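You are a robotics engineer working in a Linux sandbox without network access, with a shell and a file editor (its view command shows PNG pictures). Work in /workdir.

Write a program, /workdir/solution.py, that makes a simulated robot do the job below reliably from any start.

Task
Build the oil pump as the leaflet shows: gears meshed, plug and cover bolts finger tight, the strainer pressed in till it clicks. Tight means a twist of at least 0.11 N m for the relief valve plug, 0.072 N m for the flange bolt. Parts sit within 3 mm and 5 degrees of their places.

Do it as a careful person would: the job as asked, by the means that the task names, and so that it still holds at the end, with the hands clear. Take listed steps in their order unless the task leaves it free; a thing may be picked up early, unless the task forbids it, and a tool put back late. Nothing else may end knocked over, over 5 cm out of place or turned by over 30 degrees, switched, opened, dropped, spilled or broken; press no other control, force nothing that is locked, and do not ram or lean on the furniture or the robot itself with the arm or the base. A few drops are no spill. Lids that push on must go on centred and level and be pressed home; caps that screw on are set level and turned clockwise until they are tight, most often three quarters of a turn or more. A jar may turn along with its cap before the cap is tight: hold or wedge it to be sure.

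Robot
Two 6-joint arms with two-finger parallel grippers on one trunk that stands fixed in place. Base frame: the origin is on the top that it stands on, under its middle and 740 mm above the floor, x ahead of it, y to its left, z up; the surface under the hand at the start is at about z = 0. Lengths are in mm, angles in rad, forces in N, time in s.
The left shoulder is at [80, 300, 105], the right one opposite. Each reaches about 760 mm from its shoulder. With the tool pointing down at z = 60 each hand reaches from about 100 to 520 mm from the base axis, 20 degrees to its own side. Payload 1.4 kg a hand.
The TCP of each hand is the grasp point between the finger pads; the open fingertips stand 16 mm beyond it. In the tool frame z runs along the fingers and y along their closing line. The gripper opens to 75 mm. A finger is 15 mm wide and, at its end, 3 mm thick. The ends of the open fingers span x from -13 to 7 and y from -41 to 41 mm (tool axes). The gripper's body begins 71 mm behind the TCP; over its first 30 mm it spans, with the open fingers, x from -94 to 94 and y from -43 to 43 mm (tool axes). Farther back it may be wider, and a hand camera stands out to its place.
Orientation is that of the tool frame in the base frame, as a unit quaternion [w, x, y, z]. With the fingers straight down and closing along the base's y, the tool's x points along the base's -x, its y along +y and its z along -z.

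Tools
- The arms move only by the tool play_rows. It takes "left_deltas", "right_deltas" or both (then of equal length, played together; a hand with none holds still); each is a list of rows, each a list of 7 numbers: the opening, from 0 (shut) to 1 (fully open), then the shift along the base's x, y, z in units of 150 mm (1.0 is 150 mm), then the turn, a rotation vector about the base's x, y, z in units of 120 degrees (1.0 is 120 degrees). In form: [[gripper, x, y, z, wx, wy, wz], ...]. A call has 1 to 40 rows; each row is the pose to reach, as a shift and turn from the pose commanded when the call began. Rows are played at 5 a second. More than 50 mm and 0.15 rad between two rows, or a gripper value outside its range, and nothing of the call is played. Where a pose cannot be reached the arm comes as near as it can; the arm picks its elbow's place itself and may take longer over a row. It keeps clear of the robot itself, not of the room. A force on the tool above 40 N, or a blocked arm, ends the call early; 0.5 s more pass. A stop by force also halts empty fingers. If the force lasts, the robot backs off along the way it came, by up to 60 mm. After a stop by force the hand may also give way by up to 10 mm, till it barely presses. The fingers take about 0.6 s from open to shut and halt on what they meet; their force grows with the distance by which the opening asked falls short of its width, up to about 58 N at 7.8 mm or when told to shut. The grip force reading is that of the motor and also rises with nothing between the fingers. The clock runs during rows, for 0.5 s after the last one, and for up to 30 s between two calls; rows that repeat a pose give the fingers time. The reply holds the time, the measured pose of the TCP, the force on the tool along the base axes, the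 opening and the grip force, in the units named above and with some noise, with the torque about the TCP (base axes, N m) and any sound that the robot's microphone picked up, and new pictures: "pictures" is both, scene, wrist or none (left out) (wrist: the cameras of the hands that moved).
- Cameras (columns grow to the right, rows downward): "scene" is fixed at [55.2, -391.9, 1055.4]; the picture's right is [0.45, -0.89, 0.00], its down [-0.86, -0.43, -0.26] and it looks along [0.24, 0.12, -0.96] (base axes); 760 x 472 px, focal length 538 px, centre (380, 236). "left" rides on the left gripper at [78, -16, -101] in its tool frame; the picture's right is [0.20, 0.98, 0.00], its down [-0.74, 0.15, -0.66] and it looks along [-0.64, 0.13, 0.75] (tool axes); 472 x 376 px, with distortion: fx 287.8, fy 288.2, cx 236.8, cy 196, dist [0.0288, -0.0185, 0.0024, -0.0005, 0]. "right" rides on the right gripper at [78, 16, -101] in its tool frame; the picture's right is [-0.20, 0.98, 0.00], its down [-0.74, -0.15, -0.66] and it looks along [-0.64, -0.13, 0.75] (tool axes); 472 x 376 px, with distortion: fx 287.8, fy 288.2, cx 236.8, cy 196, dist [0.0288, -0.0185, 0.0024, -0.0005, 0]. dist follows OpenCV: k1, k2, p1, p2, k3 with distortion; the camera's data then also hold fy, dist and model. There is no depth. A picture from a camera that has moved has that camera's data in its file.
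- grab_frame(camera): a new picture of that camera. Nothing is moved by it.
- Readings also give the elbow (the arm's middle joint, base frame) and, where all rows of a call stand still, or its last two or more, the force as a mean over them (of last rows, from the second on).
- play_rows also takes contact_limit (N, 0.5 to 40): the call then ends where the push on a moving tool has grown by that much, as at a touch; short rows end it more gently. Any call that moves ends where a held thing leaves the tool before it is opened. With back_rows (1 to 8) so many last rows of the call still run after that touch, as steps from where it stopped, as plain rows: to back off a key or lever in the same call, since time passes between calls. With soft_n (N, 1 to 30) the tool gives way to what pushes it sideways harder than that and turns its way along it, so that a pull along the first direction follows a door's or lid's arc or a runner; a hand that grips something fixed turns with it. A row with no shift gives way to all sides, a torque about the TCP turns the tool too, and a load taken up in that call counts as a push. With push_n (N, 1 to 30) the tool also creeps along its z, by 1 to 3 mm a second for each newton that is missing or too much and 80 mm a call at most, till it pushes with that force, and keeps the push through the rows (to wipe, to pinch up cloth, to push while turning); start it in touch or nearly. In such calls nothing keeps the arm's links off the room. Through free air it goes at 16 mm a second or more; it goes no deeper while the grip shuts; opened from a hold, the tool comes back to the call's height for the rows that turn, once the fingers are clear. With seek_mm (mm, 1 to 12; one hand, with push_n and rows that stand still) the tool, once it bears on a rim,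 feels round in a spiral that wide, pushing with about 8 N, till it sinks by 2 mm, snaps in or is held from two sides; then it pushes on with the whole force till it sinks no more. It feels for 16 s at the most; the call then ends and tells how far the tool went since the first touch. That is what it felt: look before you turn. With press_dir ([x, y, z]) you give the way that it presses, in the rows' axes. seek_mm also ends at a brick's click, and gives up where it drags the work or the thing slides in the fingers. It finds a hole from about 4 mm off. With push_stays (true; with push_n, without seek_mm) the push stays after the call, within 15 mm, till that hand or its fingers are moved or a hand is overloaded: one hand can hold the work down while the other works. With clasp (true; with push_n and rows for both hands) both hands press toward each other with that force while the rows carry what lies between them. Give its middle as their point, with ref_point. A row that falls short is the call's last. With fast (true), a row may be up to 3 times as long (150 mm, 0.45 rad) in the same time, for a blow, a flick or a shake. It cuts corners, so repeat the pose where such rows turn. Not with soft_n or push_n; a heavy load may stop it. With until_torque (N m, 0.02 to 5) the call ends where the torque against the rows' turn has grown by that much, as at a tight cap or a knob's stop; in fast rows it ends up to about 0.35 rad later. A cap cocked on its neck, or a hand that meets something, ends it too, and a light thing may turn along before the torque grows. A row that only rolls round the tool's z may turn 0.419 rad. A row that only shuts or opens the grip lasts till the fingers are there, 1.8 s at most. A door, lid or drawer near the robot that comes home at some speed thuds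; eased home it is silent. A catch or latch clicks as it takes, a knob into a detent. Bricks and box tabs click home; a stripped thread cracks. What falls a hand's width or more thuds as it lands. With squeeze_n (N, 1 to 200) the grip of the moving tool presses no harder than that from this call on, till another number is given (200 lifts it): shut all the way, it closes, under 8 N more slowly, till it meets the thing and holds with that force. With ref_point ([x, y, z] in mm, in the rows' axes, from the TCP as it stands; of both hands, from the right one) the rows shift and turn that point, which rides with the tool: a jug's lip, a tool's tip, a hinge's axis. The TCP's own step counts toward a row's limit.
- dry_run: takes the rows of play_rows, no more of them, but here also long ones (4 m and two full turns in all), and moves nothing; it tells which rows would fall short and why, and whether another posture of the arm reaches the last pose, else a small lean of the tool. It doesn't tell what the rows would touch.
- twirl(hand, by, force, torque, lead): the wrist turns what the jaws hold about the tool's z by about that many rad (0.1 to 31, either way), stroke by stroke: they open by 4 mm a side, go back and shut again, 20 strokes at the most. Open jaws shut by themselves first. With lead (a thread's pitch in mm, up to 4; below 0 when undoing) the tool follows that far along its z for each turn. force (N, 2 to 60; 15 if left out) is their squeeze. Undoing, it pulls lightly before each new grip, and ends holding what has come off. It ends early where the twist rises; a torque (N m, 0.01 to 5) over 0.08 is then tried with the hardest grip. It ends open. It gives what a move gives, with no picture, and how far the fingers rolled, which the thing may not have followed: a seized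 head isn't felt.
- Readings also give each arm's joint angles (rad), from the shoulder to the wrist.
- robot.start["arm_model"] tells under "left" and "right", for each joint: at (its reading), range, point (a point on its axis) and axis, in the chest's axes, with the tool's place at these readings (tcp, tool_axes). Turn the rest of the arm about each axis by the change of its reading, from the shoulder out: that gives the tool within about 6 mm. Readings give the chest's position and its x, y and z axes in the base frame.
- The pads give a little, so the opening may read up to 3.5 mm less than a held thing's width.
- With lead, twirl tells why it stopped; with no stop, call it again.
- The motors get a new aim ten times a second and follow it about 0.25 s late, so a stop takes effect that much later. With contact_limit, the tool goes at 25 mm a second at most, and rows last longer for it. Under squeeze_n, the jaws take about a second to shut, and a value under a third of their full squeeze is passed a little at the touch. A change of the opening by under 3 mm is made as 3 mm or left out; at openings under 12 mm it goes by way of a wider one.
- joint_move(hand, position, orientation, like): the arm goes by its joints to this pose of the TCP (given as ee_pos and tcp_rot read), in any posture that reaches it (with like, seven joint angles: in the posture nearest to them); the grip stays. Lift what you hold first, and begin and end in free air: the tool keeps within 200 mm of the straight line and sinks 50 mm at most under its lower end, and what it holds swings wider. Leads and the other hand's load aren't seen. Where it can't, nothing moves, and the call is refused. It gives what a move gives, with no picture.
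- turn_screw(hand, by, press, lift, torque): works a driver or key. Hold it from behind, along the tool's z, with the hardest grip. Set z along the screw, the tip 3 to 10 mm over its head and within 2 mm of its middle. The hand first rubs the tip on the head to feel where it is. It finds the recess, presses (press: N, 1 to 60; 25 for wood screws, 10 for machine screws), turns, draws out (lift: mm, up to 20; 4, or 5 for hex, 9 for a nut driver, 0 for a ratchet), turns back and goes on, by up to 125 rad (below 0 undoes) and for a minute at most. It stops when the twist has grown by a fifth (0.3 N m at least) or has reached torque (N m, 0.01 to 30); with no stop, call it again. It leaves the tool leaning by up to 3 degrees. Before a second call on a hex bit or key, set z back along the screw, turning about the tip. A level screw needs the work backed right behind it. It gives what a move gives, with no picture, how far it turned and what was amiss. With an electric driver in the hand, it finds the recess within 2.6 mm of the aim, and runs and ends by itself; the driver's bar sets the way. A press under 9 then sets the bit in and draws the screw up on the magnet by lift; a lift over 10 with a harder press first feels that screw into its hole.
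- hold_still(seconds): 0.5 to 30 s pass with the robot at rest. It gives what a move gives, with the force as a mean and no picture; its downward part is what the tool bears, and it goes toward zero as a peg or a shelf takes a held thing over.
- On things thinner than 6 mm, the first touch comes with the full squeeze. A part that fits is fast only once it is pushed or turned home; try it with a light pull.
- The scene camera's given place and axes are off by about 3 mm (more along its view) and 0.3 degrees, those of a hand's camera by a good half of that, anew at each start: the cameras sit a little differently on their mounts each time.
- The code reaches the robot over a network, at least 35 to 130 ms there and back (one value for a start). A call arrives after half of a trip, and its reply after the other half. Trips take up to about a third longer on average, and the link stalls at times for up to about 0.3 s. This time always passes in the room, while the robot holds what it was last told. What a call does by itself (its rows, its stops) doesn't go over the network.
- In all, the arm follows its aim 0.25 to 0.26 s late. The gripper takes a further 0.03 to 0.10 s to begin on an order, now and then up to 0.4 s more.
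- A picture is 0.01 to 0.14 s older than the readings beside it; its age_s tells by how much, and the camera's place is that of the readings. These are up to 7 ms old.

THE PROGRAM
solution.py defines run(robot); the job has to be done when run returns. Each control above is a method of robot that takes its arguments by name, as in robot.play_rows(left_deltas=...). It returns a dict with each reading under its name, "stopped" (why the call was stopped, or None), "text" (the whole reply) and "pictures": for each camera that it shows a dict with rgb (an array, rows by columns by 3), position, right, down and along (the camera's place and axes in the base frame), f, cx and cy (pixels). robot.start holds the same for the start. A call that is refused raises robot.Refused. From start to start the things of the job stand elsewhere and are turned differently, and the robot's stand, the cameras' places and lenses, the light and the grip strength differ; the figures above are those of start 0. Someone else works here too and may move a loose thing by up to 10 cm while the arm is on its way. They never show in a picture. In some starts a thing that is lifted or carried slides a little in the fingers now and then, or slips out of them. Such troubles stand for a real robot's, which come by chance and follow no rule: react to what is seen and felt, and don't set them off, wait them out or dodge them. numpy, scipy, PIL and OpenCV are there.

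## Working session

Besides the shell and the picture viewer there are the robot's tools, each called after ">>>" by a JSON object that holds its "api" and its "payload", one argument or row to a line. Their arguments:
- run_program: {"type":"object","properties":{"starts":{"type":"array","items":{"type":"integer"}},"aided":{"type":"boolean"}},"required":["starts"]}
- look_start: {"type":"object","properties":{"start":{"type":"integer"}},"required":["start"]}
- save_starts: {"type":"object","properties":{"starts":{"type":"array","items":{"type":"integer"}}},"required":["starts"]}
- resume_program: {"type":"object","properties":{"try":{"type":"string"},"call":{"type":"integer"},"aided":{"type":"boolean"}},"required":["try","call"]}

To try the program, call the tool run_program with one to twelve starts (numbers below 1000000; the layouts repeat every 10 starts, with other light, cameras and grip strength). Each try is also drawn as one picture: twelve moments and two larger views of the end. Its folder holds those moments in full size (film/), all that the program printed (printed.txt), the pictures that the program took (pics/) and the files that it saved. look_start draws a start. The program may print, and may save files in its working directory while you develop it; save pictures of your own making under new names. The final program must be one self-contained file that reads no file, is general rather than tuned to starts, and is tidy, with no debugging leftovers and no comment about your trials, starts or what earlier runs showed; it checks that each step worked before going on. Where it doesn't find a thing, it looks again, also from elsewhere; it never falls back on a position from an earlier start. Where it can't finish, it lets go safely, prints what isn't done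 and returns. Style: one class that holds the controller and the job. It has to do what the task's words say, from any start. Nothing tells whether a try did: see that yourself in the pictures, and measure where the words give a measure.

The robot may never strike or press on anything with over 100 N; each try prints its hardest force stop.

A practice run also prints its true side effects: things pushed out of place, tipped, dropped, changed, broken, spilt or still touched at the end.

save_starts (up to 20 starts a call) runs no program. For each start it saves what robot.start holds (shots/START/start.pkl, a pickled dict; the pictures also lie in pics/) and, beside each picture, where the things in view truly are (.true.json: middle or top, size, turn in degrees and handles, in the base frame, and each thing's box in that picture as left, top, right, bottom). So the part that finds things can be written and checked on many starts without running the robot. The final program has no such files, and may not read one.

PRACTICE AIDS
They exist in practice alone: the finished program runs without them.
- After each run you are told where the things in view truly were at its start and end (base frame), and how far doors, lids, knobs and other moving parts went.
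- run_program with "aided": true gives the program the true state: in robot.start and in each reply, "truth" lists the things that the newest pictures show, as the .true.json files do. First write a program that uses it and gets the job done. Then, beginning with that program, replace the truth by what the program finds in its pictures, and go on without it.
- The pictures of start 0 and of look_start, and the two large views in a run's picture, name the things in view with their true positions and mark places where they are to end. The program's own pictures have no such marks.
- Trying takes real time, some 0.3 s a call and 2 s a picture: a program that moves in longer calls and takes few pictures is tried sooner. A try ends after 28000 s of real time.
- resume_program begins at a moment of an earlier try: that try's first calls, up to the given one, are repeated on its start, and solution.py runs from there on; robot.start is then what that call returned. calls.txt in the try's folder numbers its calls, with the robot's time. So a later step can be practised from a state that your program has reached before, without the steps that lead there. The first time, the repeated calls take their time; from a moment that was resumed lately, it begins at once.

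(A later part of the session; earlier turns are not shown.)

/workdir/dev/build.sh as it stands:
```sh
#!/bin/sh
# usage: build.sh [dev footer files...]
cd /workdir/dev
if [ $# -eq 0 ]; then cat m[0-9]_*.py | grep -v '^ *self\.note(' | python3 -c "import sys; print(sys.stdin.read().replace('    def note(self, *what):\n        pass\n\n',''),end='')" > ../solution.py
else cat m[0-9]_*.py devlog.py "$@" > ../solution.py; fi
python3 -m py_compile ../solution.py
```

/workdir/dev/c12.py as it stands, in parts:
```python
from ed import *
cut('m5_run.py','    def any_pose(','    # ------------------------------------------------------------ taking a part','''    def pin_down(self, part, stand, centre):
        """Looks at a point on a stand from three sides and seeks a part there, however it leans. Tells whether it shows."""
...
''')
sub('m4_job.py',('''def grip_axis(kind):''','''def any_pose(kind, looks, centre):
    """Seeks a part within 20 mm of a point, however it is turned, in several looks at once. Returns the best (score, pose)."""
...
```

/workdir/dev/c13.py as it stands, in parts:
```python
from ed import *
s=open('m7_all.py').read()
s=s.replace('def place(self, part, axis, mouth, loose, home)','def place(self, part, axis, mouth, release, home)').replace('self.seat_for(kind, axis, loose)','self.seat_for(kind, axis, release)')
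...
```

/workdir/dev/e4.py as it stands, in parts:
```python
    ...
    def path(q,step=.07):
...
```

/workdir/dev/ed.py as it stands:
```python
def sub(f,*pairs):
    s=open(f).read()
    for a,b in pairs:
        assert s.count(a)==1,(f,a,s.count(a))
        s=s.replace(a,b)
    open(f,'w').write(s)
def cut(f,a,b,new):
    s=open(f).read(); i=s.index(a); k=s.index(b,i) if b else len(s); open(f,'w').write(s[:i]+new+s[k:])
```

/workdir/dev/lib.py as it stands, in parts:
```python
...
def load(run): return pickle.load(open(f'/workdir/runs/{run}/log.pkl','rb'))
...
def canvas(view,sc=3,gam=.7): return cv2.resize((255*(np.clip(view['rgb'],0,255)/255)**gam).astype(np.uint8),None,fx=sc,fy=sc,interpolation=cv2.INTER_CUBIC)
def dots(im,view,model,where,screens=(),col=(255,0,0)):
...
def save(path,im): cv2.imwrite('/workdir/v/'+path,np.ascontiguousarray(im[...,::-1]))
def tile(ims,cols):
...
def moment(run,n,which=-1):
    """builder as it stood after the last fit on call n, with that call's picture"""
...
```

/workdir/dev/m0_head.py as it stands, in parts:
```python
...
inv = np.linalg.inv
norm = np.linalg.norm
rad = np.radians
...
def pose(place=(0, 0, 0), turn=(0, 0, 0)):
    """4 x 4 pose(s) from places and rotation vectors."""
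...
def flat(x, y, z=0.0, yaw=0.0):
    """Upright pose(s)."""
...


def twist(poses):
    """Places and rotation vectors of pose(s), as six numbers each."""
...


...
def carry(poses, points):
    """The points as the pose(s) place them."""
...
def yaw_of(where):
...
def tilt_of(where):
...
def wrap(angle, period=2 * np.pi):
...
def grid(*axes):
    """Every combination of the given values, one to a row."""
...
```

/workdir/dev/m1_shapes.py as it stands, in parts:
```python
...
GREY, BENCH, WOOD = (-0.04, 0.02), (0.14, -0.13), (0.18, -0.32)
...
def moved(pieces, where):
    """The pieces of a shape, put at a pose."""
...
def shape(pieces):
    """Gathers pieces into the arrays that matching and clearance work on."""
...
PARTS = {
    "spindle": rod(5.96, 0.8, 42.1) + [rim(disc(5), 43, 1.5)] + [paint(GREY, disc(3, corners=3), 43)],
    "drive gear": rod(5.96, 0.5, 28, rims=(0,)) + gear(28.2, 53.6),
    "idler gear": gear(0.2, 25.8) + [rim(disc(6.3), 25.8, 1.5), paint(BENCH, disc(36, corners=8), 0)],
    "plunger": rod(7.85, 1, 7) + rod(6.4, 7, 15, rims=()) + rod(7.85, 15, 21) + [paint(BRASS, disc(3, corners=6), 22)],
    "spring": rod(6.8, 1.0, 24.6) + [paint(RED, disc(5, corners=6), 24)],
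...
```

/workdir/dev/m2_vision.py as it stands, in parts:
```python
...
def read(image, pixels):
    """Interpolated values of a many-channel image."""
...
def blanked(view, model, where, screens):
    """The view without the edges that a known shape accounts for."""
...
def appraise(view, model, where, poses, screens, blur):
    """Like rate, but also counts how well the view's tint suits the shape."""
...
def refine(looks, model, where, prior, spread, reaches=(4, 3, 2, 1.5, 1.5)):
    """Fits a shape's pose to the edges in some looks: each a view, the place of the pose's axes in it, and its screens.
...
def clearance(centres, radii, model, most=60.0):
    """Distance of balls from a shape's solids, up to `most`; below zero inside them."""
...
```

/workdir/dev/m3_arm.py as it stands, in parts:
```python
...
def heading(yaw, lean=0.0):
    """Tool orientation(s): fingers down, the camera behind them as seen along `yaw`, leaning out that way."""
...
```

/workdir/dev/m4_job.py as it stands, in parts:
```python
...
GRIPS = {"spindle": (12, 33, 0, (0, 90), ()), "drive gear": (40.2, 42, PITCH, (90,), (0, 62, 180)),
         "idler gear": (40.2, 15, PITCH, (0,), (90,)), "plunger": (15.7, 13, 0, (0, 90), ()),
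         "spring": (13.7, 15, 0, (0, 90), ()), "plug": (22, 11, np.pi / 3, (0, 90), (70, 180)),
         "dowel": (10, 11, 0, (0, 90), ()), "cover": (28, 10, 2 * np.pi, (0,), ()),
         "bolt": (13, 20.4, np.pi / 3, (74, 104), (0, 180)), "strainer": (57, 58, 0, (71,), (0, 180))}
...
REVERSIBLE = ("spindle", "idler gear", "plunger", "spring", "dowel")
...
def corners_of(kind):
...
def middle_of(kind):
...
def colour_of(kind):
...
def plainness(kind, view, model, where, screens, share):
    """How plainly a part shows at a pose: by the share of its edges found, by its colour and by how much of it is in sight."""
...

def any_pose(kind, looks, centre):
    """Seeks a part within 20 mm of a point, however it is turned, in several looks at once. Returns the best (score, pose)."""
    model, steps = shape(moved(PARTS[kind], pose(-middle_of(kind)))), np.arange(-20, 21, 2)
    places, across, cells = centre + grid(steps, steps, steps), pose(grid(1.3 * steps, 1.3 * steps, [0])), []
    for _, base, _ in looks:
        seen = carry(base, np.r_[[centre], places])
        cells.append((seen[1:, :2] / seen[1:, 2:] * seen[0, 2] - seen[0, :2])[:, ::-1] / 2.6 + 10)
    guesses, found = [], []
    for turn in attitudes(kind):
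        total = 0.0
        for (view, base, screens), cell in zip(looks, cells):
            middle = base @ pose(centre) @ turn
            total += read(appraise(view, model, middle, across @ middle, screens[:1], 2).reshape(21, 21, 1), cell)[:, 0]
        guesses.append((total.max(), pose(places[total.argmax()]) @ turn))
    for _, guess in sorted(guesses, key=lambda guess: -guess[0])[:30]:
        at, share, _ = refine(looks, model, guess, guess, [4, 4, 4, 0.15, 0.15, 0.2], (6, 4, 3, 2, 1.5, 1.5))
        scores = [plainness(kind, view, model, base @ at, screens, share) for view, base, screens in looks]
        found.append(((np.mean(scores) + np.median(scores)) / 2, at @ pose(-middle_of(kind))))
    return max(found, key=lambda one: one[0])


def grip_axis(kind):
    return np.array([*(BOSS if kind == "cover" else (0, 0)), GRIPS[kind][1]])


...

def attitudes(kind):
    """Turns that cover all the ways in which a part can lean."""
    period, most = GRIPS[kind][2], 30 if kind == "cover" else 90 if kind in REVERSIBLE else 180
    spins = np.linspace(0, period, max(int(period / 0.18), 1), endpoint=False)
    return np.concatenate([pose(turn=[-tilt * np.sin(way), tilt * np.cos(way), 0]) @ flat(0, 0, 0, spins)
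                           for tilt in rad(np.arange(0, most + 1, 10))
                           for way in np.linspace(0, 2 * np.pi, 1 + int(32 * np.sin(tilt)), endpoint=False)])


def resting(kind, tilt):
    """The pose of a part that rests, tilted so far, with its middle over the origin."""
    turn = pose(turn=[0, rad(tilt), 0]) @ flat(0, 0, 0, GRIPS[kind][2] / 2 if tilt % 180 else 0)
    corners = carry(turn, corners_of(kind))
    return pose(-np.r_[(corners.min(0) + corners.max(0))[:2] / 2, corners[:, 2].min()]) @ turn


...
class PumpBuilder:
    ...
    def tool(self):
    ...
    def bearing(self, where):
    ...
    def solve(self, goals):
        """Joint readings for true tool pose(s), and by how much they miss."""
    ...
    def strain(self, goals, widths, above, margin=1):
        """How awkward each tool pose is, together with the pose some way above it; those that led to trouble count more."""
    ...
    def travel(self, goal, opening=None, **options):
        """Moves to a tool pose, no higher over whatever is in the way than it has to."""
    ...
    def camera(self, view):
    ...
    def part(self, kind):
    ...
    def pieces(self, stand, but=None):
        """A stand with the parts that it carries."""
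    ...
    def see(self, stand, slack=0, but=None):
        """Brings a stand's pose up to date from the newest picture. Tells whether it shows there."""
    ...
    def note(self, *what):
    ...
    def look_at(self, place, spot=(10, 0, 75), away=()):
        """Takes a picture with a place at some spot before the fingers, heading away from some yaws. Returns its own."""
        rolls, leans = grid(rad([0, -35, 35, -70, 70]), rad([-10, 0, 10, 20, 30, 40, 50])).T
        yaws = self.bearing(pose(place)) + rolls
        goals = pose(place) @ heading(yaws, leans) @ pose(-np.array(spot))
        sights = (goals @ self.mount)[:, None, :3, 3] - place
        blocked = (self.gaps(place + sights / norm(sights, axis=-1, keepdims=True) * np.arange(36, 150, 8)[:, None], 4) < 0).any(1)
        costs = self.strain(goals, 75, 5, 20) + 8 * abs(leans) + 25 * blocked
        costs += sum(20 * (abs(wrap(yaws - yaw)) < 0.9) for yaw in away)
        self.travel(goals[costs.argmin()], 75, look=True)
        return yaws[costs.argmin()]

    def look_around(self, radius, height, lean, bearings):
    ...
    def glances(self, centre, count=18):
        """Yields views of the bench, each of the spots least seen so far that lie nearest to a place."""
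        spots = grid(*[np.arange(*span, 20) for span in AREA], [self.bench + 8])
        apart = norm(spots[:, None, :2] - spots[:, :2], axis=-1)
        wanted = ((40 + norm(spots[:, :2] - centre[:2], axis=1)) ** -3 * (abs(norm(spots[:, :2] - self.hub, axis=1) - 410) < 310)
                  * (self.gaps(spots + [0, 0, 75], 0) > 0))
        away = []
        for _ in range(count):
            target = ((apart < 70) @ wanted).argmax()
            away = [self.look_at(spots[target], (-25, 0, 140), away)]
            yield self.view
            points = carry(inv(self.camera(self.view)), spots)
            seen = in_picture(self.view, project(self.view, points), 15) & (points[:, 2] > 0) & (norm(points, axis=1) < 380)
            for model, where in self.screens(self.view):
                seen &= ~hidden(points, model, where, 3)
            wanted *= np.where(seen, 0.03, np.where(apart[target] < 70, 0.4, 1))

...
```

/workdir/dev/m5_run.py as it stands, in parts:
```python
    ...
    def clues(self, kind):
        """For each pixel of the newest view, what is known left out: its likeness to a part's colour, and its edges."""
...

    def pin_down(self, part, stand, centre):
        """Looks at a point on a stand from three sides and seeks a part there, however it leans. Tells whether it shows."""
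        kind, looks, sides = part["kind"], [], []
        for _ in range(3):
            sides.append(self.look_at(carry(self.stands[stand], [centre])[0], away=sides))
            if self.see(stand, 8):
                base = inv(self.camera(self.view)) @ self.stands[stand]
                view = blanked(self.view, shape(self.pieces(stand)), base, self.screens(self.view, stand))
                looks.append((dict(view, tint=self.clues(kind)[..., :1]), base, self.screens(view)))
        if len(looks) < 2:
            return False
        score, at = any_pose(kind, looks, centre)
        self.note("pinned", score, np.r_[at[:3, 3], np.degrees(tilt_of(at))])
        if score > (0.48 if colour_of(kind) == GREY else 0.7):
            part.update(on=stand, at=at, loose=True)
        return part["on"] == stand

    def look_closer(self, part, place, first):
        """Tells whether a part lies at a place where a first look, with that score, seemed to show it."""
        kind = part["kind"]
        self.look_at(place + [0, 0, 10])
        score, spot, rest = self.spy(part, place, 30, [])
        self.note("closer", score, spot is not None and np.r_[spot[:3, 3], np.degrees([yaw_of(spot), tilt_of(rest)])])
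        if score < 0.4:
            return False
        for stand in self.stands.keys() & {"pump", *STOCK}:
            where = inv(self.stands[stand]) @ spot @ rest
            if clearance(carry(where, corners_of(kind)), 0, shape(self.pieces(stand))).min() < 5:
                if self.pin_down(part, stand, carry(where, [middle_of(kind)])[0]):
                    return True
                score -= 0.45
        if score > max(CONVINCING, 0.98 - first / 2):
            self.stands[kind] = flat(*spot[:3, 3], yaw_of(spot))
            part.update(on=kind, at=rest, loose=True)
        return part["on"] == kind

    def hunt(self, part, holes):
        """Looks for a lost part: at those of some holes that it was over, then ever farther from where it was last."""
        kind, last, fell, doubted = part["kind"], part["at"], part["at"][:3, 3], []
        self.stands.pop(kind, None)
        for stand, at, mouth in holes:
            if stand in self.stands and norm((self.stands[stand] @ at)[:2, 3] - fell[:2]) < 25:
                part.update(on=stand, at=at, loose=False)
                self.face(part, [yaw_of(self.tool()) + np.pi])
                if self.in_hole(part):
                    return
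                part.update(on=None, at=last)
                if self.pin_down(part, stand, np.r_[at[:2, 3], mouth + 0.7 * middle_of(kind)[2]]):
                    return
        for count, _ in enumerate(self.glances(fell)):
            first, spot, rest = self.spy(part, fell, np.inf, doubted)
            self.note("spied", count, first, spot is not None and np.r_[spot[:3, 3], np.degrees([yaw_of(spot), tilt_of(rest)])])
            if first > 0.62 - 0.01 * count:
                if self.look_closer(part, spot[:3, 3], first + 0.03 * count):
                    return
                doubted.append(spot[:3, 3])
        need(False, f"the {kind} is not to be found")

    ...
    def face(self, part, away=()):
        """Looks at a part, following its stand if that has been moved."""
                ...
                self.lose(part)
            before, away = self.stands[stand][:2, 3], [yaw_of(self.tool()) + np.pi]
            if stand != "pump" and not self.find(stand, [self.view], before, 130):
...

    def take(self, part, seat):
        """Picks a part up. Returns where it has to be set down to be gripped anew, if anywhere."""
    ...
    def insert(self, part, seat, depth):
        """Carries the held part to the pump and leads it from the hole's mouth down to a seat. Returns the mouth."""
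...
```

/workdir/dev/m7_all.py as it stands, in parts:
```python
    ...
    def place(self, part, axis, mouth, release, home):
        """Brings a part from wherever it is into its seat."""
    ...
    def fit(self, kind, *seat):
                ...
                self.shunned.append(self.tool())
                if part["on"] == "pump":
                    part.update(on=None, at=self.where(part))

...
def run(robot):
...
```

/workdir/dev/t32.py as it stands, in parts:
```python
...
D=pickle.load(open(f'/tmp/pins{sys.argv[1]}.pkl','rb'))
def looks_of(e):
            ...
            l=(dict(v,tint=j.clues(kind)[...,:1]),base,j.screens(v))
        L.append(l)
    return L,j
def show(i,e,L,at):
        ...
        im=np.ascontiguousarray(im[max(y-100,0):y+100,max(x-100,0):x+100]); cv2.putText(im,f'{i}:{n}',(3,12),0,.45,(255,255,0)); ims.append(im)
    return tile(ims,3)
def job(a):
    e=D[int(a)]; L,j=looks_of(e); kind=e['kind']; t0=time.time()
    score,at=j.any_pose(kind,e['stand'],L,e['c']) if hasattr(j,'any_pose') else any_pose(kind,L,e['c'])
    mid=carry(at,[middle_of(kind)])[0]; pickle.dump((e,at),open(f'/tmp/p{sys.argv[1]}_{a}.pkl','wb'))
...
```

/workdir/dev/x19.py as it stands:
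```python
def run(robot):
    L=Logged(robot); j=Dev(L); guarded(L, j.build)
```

```bash
cd /workdir/runs; for d in 02[3-7]_start*; do grep -h -E "GAVE UP|out of reach" $d/notes.txt | grep TROUBLE | sed -E 's/\|[0-9]+\]/]/' | awk -v d=$d '{k=$0; sub(/^\[[0-9]+\] /,"",k); if(k!=p) print d, $0; p=k}'; done | cut -c1-130; echo; grep -c DROPPED 02[3-7]_start*/notes.txt | awk -F: '{s+=$2} END{print s" drops"}'; cd ../dev; cat > t33.py <<'EOF'
from lib import *
# natural slips: how long after the lift, and where
for d in sorted(glob.glob('/workdir/runs/0[23][0-9]_start*')):
    if not os.path.exists(d+'/notes.txt') or 'left the tool' not in open(d+'/notes.txt').read() and 'held' not in open(d+'/notes.txt').read(): continue
    st,log=load(os.path.basename(d))
    for n,(name,k,r) in enumerate(log):
        if 'left the tool' in str(r.get('stopped')) or 'held thing' in str(r.get('stopped')):
            m=n
            while not (log[m][1].get('right_deltas') and log[m][1]['right_deltas'][0][0]==0 and log[m-1][2].get('right_gripper_width',0)>log[m][2]['right_gripper_width']+4 and m<n): m-=1
            a=log[m][2]; print(os.path.basename(d),n+1,'calls',n-m,'dt %.1f'%(r['time_s']-a['time_s']),'w%.0f'%a['right_gripper_width'],'moved',(np.array(r['right_ee_pos'])-a['right_ee_pos']).round().astype(int),'at',np.round(r['right_ee_pos']).astype(int))
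EOF
python3 t33.py
```

```text
023_start1 [164] TROUBLE GAVE UP the hand rests on something T[371, -477] z[-1, 13] y60 t90
023_start1 [300] TROUBLE GAVE UP the hand met something T[422, -210] z[15, 37] y11 t0
023_start1 [349] TROUBLE GAVE UP the fingers did not shut on the spring T[155, -206] z[12, 38] y-70 t0
023_start1 [1119] TROUBLE GAVE UP the hand rests on something T[331, -454] z[-31, 68] y-6 t72
024_start2 [466] TROUBLE GAVE UP the bolt is not to be found T[412, -161] z[71, 97] y-155 t0
024_start3 [140] TROUBLE GAVE UP the hand rests on something T[250, -150] z[0, 22] y-53 t0
024_start3 [306] TROUBLE GAVE UP the cover is lost T[498, -153] z[0, 40] y-50 t10
024_start3 [434] TROUBLE GAVE UP the pump is not to be seen T[407, -160] z[95, 121] y62 t1
024_start3 [516] TROUBLE GAVE UP the pump is not to be seen T[309, -144] z[95, 122] y85 t2
024_start3 [595] TROUBLE GAVE UP the hand rests on something T[624, -399] z[16, 43] y93 t73
024_start3 [646] TROUBLE GAVE UP the bolt is lost T[648, -358] z[17, 41] y5 t73
024_start4 [382] TROUBLE GAVE UP the bolt is lost T[494, -460] z[12, 38] y25 t0
024_start5 [419] TROUBLE GAVE UP the bolt is not to be found T[434, -438] z[22, 48] y-40 t0
024_start5 [655] TROUBLE GAVE UP no grip on the bolt suits its seat T[260, -429] z[-6, 20] y-44 t73
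025_start12 [74] TROUBLE GAVE UP the spindle is lost T[383, -159] z[39, 85] y-98 t29
025_start12 [118] TROUBLE the idler gear is out of reach
025_start12 [133] TROUBLE GAVE UP the idler gear is out of reach T[371, -164] z[54, 111] y-83 t43
025_start12 [219] TROUBLE GAVE UP the fingers did not shut on the plunger T[421, -212] z[64, 94] y-25 t116
025_start12 [384] TROUBLE GAVE UP the hand rests on something T[455, -295] z[0, 22] y17 t90
025_start12 [564] TROUBLE GAVE UP the cover does not go in T[361, -151] z[80, 111] y-46 t2
025_start13 [208] TROUBLE GAVE UP the bolt is lost T[373, -200] z[72, 97] y-6 t0
025_start14 [73] TROUBLE GAVE UP the spindle has moved T[381, -156] z[40, 84] y-106 t30
025_start14 [316] TROUBLE GAVE UP the spring does not go in T[411, -210] z[71, 100] y-105 t167
025_start16 [159] TROUBLE GAVE UP the drive gear is lost T[366, -160] z[41, 106] y-41 t13
025_start21 [339] TROUBLE GAVE UP the bolt has moved T[445, -271] z[-8, 22] y34 t73
025_start21 [429] TROUBLE GAVE UP the bolt block does not show well enough T[445, -271] z[-8, 22] y34 t73
025_start24 [75] TROUBLE GAVE UP the spindle has moved T[382, -158] z[39, 85] y-80 t29
025_start24 [151] TROUBLE GAVE UP the hand rests on something T[358, -147] z[31, 106] y-82 t42
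027_start14 [63] TROUBLE the drive gear is out of reach
027_start14 [78] TROUBLE GAVE UP the drive gear is out of reach T[153, -129] z[15, 67] y-35 t90
027_start18 [246] TROUBLE GAVE UP the drive gear is lost T[358, -145] z[32, 106] y-74 t41
027_start21 [215] TROUBLE the bolt is out of reach
027_start21 [346] TROUBLE GAVE UP the bolt is out of reach T[339, -90] z[8, 34] y8 t180

159 drops
021_start5 68 calls 3 dt 8.1 w14 moved [336 -26 213] at [ 523 -180  255]
021_start8 157 calls 3 dt 9.1 w12 moved [ 26 281 210] at [ 500 -124  259]
023_start1 131 calls 2 dt 2.6 w42 moved [ 2  1 20] at [ 322 -406   39]
024_start5 205 calls 9 dt 25.1 w12 moved [-13 -83   8] at [ 296 -442   23]
024_start8 97 calls 3 dt 6.7 w21 moved [-66 128  72] at [ 448 -234  117]
024_start8 235 calls 3 dt 5.4 w27 moved [-50  25  56] at [ 579 -178   87]
024_start8 486 calls 1 dt 2.7 w12 moved [-1  1 11] at [ 575 -468   63]
025_start12 438 calls 7 dt 20.0 w8 moved [ 161 -374  -11] at [ 289 -440   27]
025_start13 154 calls 2 dt 3.1 w12 moved [ 3  2 26] at [ 374 -198  134]
025_start13 165 calls 2 dt 3.0 w12 moved [ 1  0 26] at [ 378 -200  134]
025_start13 177 calls 2 dt 3.6 w12 moved [ 0  2 26] at [ 370 -201  133]
025_start13 187 calls 2 dt 3.0 w12 moved [ 0  0 26] at [ 375 -198  134]
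025_start13 198 calls 2 dt 3.8 w12 moved [ 0  1 27] at [ 370 -207  136]
025_start13 208 calls 2 dt 3.9 w12 moved [ 2  3 26] at [ 373 -193  134]
025_start18 85 calls 3 dt 6.6 w39 moved [138 -78  58] at [282 -31 123]
025_start22 390 calls 2 dt 3.7 w21 moved [ 2 -2 24] at [ 443 -356   69]
026_start40 22 calls 1 dt 1.9 w10 moved [ 2  3 17] at [187 -89  75]
027_start18 43 calls 1 dt 3.9 w10 moved [ 2  3 31] at [361 -64  57]
027_start21 360 calls 3 dt 6.5 w56 moved [-30  72  57] at [ 550 -330  144]
027_start28 148 calls 61 dt 209.4 w14 moved [ -92 -181  -37] at [ 327 -392   56]
```

```bash
cd /workdir/dev; cat > c14.py <<'EOF'
from ed import *
cut('m4_job.py','def any_pose(','def grip_axis(','''def any_pose(kind, looks, centre, ground):
    """Seeks a part within 20 mm of a point, however it is turned, in several looks at once.

    It has to rest on the ground's solids, not in them. Returns the best (score, pose).
    """
    def unlikely(turn, places):
        core, skin = (gaps[tuple(np.round((places[:, None] + carry(turn, points) - centre) / 2 + 45).astype(int).T)]
                      for points in (0.5 * corners, corners))
        return 0.6 * (core < -3).mean(0) + np.clip((skin.min(0) - 4) / 30, 0, 0.3)

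    model, steps = shape(moved(PARTS[kind], pose(-middle_of(kind)))), np.arange(-20, 21, 2)
    corners, space = (corners_of(kind) - middle_of(kind))[::3], centre + grid(*[np.arange(-90, 91, 2)] * 3)
    gaps = np.minimum(clearance(space, 0, ground, 15.0), space[:, 2]).reshape(91, 91, 91)
    places, across, cells = centre + grid(steps, steps, steps), pose(grid(1.3 * steps, 1.3 * steps, [0])), []
    for _, base, _ in looks:
        seen = carry(base, np.r_[[centre], places])
        cells.append((seen[1:, :2] / seen[1:, 2:] * seen[0, 2] - seen[0, :2])[:, ::-1] / 2.6 + 10)
    guesses, found = [], []
    for turns in attitudes(kind):
        alike = []
        for turn in turns:
            total = -len(looks) * unlikely(turn, places)
            for (view, base, screens), cell in zip(looks, cells):
                middle = base @ pose(centre) @ turn
                total += read(appraise(view, model, middle, across @ middle, screens[:1], 2).reshape(21, 21, 1), cell)[:, 0]
            alike.append((total.max(), pose(places[total.argmax()]) @ turn))
        guesses += sorted(alike, key=lambda guess: -guess[0])[:5]
    for _, guess in guesses:
        at, share, _ = refine(looks, model, guess, guess, [4, 4, 4, 0.15, 0.15, 0.2], (6, 4, 3, 2, 1.5, 1.5))
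        scores = [plainness(kind, view, model, base @ at, screens, share) for view, base, screens in looks]
        found.append(((np.mean(scores) + np.median(scores)) / 2 - unlikely(at, np.zeros((1, 3)))[0], at @ pose(-middle_of(kind))))
    return max(found, key=lambda one: one[0])


''')
cut('m4_job.py','def attitudes(','def resting(','''def attitudes(kind):
    """Tilt by tilt, the turns that cover all the ways in which a part can lean."""
    period, most = GRIPS[kind][2], 20 if kind == "cover" else 90 if kind in REVERSIBLE else 180
    spins = np.linspace(0, period, max(int(period / 0.18), 1), endpoint=False)
    for tilt in rad(np.arange(0, most + 1, 10)):
        ways = np.linspace(0, 2 * np.pi, 1 + int(32 * np.sin(tilt)), endpoint=False)
        yield np.concatenate([pose(turn=[-tilt * np.sin(way), tilt * np.cos(way), 0]) @ flat(0, 0, 0, spins) for way in ways])


''')
sub('t32.py',("j.any_pose(kind,e['stand'],L,e['c']) if hasattr(j,'any_pose') else any_pose(kind,L,e['c'])","any_pose(kind,L,e['c'],shape(j.pieces(e['stand'])))"),
("        L.append(l)\n","        if all(norm(inv(l[1])[:3,3]-inv(o[1])[:3,3])>15 for o in L): L.append(l)\n"),("    return tile(ims,3)","    return tile(ims+[ims[0]*0]*(3-len(ims)),3)"))
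EOF
python3 c14.py; time python3 t32.py 027 3 5 13 44 49 57 20 51 55 26 21 42
```

```text
3 drive  0.63 (was 0.6) tilt 114/90 err [-4  9 -4] 171s
5 drive  0.75 (was 0.72) tilt 12/12 err [0 0 0] 133s
13 drive  0.73 (was 0.28) tilt 10/10 err [0 0 0] 128s
44 idler  0.71 (was 0.41) tilt 2/2 err [0 0 0] 62s
49 idler  0.72 (was 0.41) tilt 2/2 err [0 0 0] 60s
57 idler  0.67 (was 0.34) tilt 0/0 err [0 0 0] 60s
20 drive  0.32 (was 0.56) tilt 93/10 err [-46  10 -21] 124s
51 idler  0.40 (was 0.58) tilt 93/2 err [ 77   6 -65] 57s
55 idler  0.36 (was 0.62) tilt 44/0 err [117 -11 -69] 62s
26 bolt 0.51 (was 0.51) tilt 176/180 err [0 0 0] 90s
21 bolt 0.38 (was 0.51) tilt 125/73 err [ -3 -63  63] 68s
42 dowel 0.56 (was 0.57) tilt 18/18 err [ 1  1 -2] 6s
real	8m35.945s
user	16m50.209s
sys	0m8.728s
```

```bash
cd /workdir/dev; cat > /tmp/prof.py <<'EOF'
import sys; sys.argv=['t32.py','027']; sys.path.insert(0,'/workdir/dev')
import t32, cProfile, pstats
cProfile.run('print(t32.job("44")[0])','/tmp/p.out'); pstats.Stats('/tmp/p.out').sort_stats('tottime').print_stats(9)
EOF
python3 /tmp/prof.py | grep -v '^$' | cut -c1-150
```

```text
44 idler  0.71 (was 0.41) tilt 2/2 err [0 0 0] 61s
Sat Dec 26 08:47:52 2026    /tmp/p.out
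         1621153 function calls (1620187 primitive calls) in 61.794 seconds
   Ordered by: internal time
   List reduced from 362 to 9 due to restriction <9>
   ncalls  tottime  percall  cumtime  percall filename:lineno(function)
     2595   23.665    0.009   26.328    0.010 /workdir/solution.py:659(<genexpr>)
     9618    8.761    0.001    9.633    0.001 /workdir/solution.py:314(project)
    11232    8.458    0.001    8.458    0.001 {built-in method scipy.ndimage._nd_image.geometric_transform}
    26647    5.875    0.000    5.875    0.000 {method 'reduce' of 'numpy.ufunc' objects}
    22103    2.934    0.000    3.009    0.000 /workdir/solution.py:57(carry)
     2223    1.616    0.001   14.139    0.006 /workdir/solution.py:385(edge_normals)
    16497    1.373    0.000    1.373    0.000 {method 'astype' of 'numpy.ndarray' objects}
     7658    1.226    0.000    1.226    0.000 {method 'round' of 'numpy.ndarray' objects}
     8196    0.897    0.000    2.006    0.000 /workdir/solution.py:336(hidden)
```

```bash
cd /workdir/dev; cat > c15.py <<'EOF'
from ed import *
sub('m4_job.py',('''    def unlikely(turn, places):
        core, skin = (gaps[tuple(np.round((places[:, None] + carry(turn, points) - centre) / 2 + 45).astype(int).T)]
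                      for points in (0.5 * corners, corners))
''','''    def index(offsets):
        return np.round(offsets / 2).astype(int) @ [91 * 91, 91, 1]

    def unlikely(turn, places):
        core, skin = (gaps.take(index(size * corners @ turn[:3, :3].T)[:, None] + index(places - centre + 90), mode="clip")
                      for size in (0.5, 1))
'''),
('space[:, 2]).reshape(91, 91, 91)','space[:, 2]).astype(np.float32)'),
('unlikely(at, np.zeros((1, 3)))[0]','unlikely(at, at[None, :3, 3])[0]'),
('''        """Takes a picture with a place at some spot before the fingers, heading away from some yaws. Returns its own."""
        rolls, leans = grid(rad([0, -35, 35, -70, 70]), rad([-10, 0, 10, 20, 30, 40, 50])).T
        yaws = self.bearing(pose(place)) + rolls
        goals = pose(place) @ heading(yaws, leans) @ pose(-np.array(spot))
        sights = (goals @ self.mount)[:, None, :3, 3] - place
        blocked = (self.gaps(place + sights / norm(sights, axis=-1, keepdims=True) * np.arange(36, 150, 8)[:, None], 4) < 0).any(1)
        costs = self.strain(goals, 75, 5, 20) + 8 * abs(leans) + 25 * blocked
        costs += sum(20 * (abs(wrap(yaws - yaw)) < 0.9) for yaw in away)
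        self.travel(goals[costs.argmin()], 75, look=True)
        return yaws[costs.argmin()]
''','''        """Takes a picture with a place at some spot before the fingers, from another side than in some views."""
        def sight(cameras):
            return (cameras[..., :3, 3] - place) / norm(cameras[..., :3, 3] - place, axis=-1, keepdims=True)

        rolls, leans = grid(rad([0, -35, 35, -70, 70]), rad([-10, 0, 10, 20, 30, 40, 50])).T
        goals = pose(place) @ heading(self.bearing(pose(place)) + rolls, leans) @ pose(-np.array(spot))
        sights, first = sight(goals @ self.mount), 12 if self.gaps(place[None], 0)[0] > 0 else 36
        blocked = (self.gaps(place + sights[:, None] * np.arange(first, 150, 8)[:, None], 4) < 0).any(1)
        costs = self.strain(goals, 75, 5, 20) + 8 * abs(leans) + 35 * blocked
        costs += sum(30 * np.maximum(1 - norm(sights - sight(self.camera(view)), axis=1) / 0.7, 0) for view in away)
        self.travel(goals[costs.argmin()], 75, look=True)
'''),
('''            away = [self.look_at(spots[target], (-25, 0, 140), away)]
''','''            self.look_at(spots[target], (-25, 0, 140), away)
            away = [self.view]
'''))
cut('m5_run.py','    def pin_down(','    def look_closer(','''    def pin_down(self, part, stand, centre):
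        """Looks at a point on a stand from three sides and seeks a part there, however it leans. Tells whether it shows."""
        kind, looks, views, ground = part["kind"], [], [], shape(self.pieces(stand))
        for _ in range(3):
            self.look_at(carry(self.stands[stand], [centre])[0], away=views)
            views.append(self.view)
            if self.see(stand, 8) or kind == "cover":
                base = inv(self.camera(self.view)) @ self.stands[stand]
                view = self.view if kind == "cover" else blanked(self.view, ground, base, self.screens(self.view, stand))
                looks.append((dict(view, tint=self.clues(kind)[..., :1]), base, self.screens(view)))
        if len(looks) < 2:
            return False
        score, at = any_pose(kind, looks, centre, ground)
        middle = carry(at, [middle_of(kind)])[0]
        if score > 0.35 and abs(middle - centre).max() > 13:
            score, at = max((score, at), any_pose(kind, looks, middle, ground), key=lambda one: one[0])
        self.note("pinned", score, np.r_[at[:3, 3], np.degrees(tilt_of(at))])
        if score > (0.48 if colour_of(kind) == GREY else 0.62):
            part.update(on=stand, at=at, loose=True)
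        return part["on"] == stand

''')
sub('m5_run.py',('self.face(part, [yaw_of(self.tool()) + np.pi])','self.face(part, [self.view])'),('[:2, 3], [yaw_of(self.tool()) + np.pi]','[:2, 3], [self.view]'))
sub('m7_all.py',('''                if part["on"] == "pump":
''','''                if part["on"] == "pump" or (part["loose"] and part["on"] in self.stands and (again % 2 or part["on"] != kind)):
'''))
EOF
python3 c15.py; cat > t34.py <<'EOF'
from t32 import *
e=dict(D[3]); L,j=looks_of(e); t0=time.time(); print(len(L))
s,at=any_pose(e['kind'],L,e['tc']+[-4,9,-4],shape(j.pieces(e['stand']))); print(s,np.degrees(tilt_of(at)),carry(at,[middle_of(e['kind'])])-e['tc'],time.time()-t0)
EOF
cat > t35.py <<'EOF'
from lib import *
import time
L=[]
for n in (183,184,185):
    j=moment('027_start12',n); j.note=lambda *w:0
    for p in j.parts:
        if p['kind']=='cover': p['on']=None
    j.stands.pop('cover',0); P=j.stands['pump']; ok=j.see('pump',8); print(n,ok,twist(inv(P)@j.stands['pump']))
    L.append((dict(j.view,tint=j.clues('cover')[...,:1]),inv(j.camera(j.view))@j.stands['pump'],j.screens(j.view)))
t0=time.time(); s,at=any_pose('cover',L,np.array([0,0,80+9.]),shape(j.pieces('pump'))); print(s,twist(at),np.degrees(tilt_of(at)),time.time()-t0)
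save('a.png',tile([dots(canvas(v,1.3),v,shape(PARTS['cover']),b@at,s_,(0,255,0)) for v,b,s_ in L],3))
EOF
python3 t34.py 027 & python3 t35.py; wait
```

```text
183 False [ 0. -0.  0. -0. -0. -0.]
184 False [ 0. -0.  0. -0. -0. -0.]
185 False [ 0. -0.  0. -0. -0. -0.]
0.716220040755686 [-0.23 -1.58 76.88  0.09 -0.   -0.02] 4.9795329147342855 35.46471118927002
3
1.0252442853797965 89.61249995962822 [[ 1.31 -0.24  1.75]] 98.48790287971497
```

```bash
cd /workdir/dev; python3 - <<'EOF'
from ed import *
sub('m7_all.py',(' and (again % 2 or part["on"] != kind))',')'))
EOF
./build.sh x19.py; python3 - <<'EOF'
from lib import *
j=moment('027_start16',65); j.note=lambda *w:0; j.shunned=[]; G=[]
def trav(g,*a,**k): G.append(g); j.view=dict(j.view,angles=j.solve(g)[0])
j.travel=trav
for c in ([-16,0,65],[82,0,80],[18,31,80],[-40,-28,90],[-65,26,20]):
    V=[]; p=carry(j.stands['pump'],[c])[0]
    for _ in range(3): j.look_at(p,away=V); V.append(j.view)
    S=[j.camera(v)[:3,3]-p for v in V]; S=[s/norm(s) for s in S]
    print(c,[round(np.degrees(np.arccos(min(1,a@b)))) for a,b in itertools.combinations(S,2)],[round(np.degrees(np.arccos(s[2]))) for s in S])
EOF
```

```text
[-16, 0, 65] [42, 40, 77] [32, 42, 42]
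[82, 0, 80] [46, 50, 95] [32, 52, 52]
[18, 31, 80] [46, 50, 95] [32, 52, 52]
[-40, -28, 90] [40, 46, 64] [32, 71, 52]
[-65, 26, 20] [40, 10, 50] [61, 22, 71]
```

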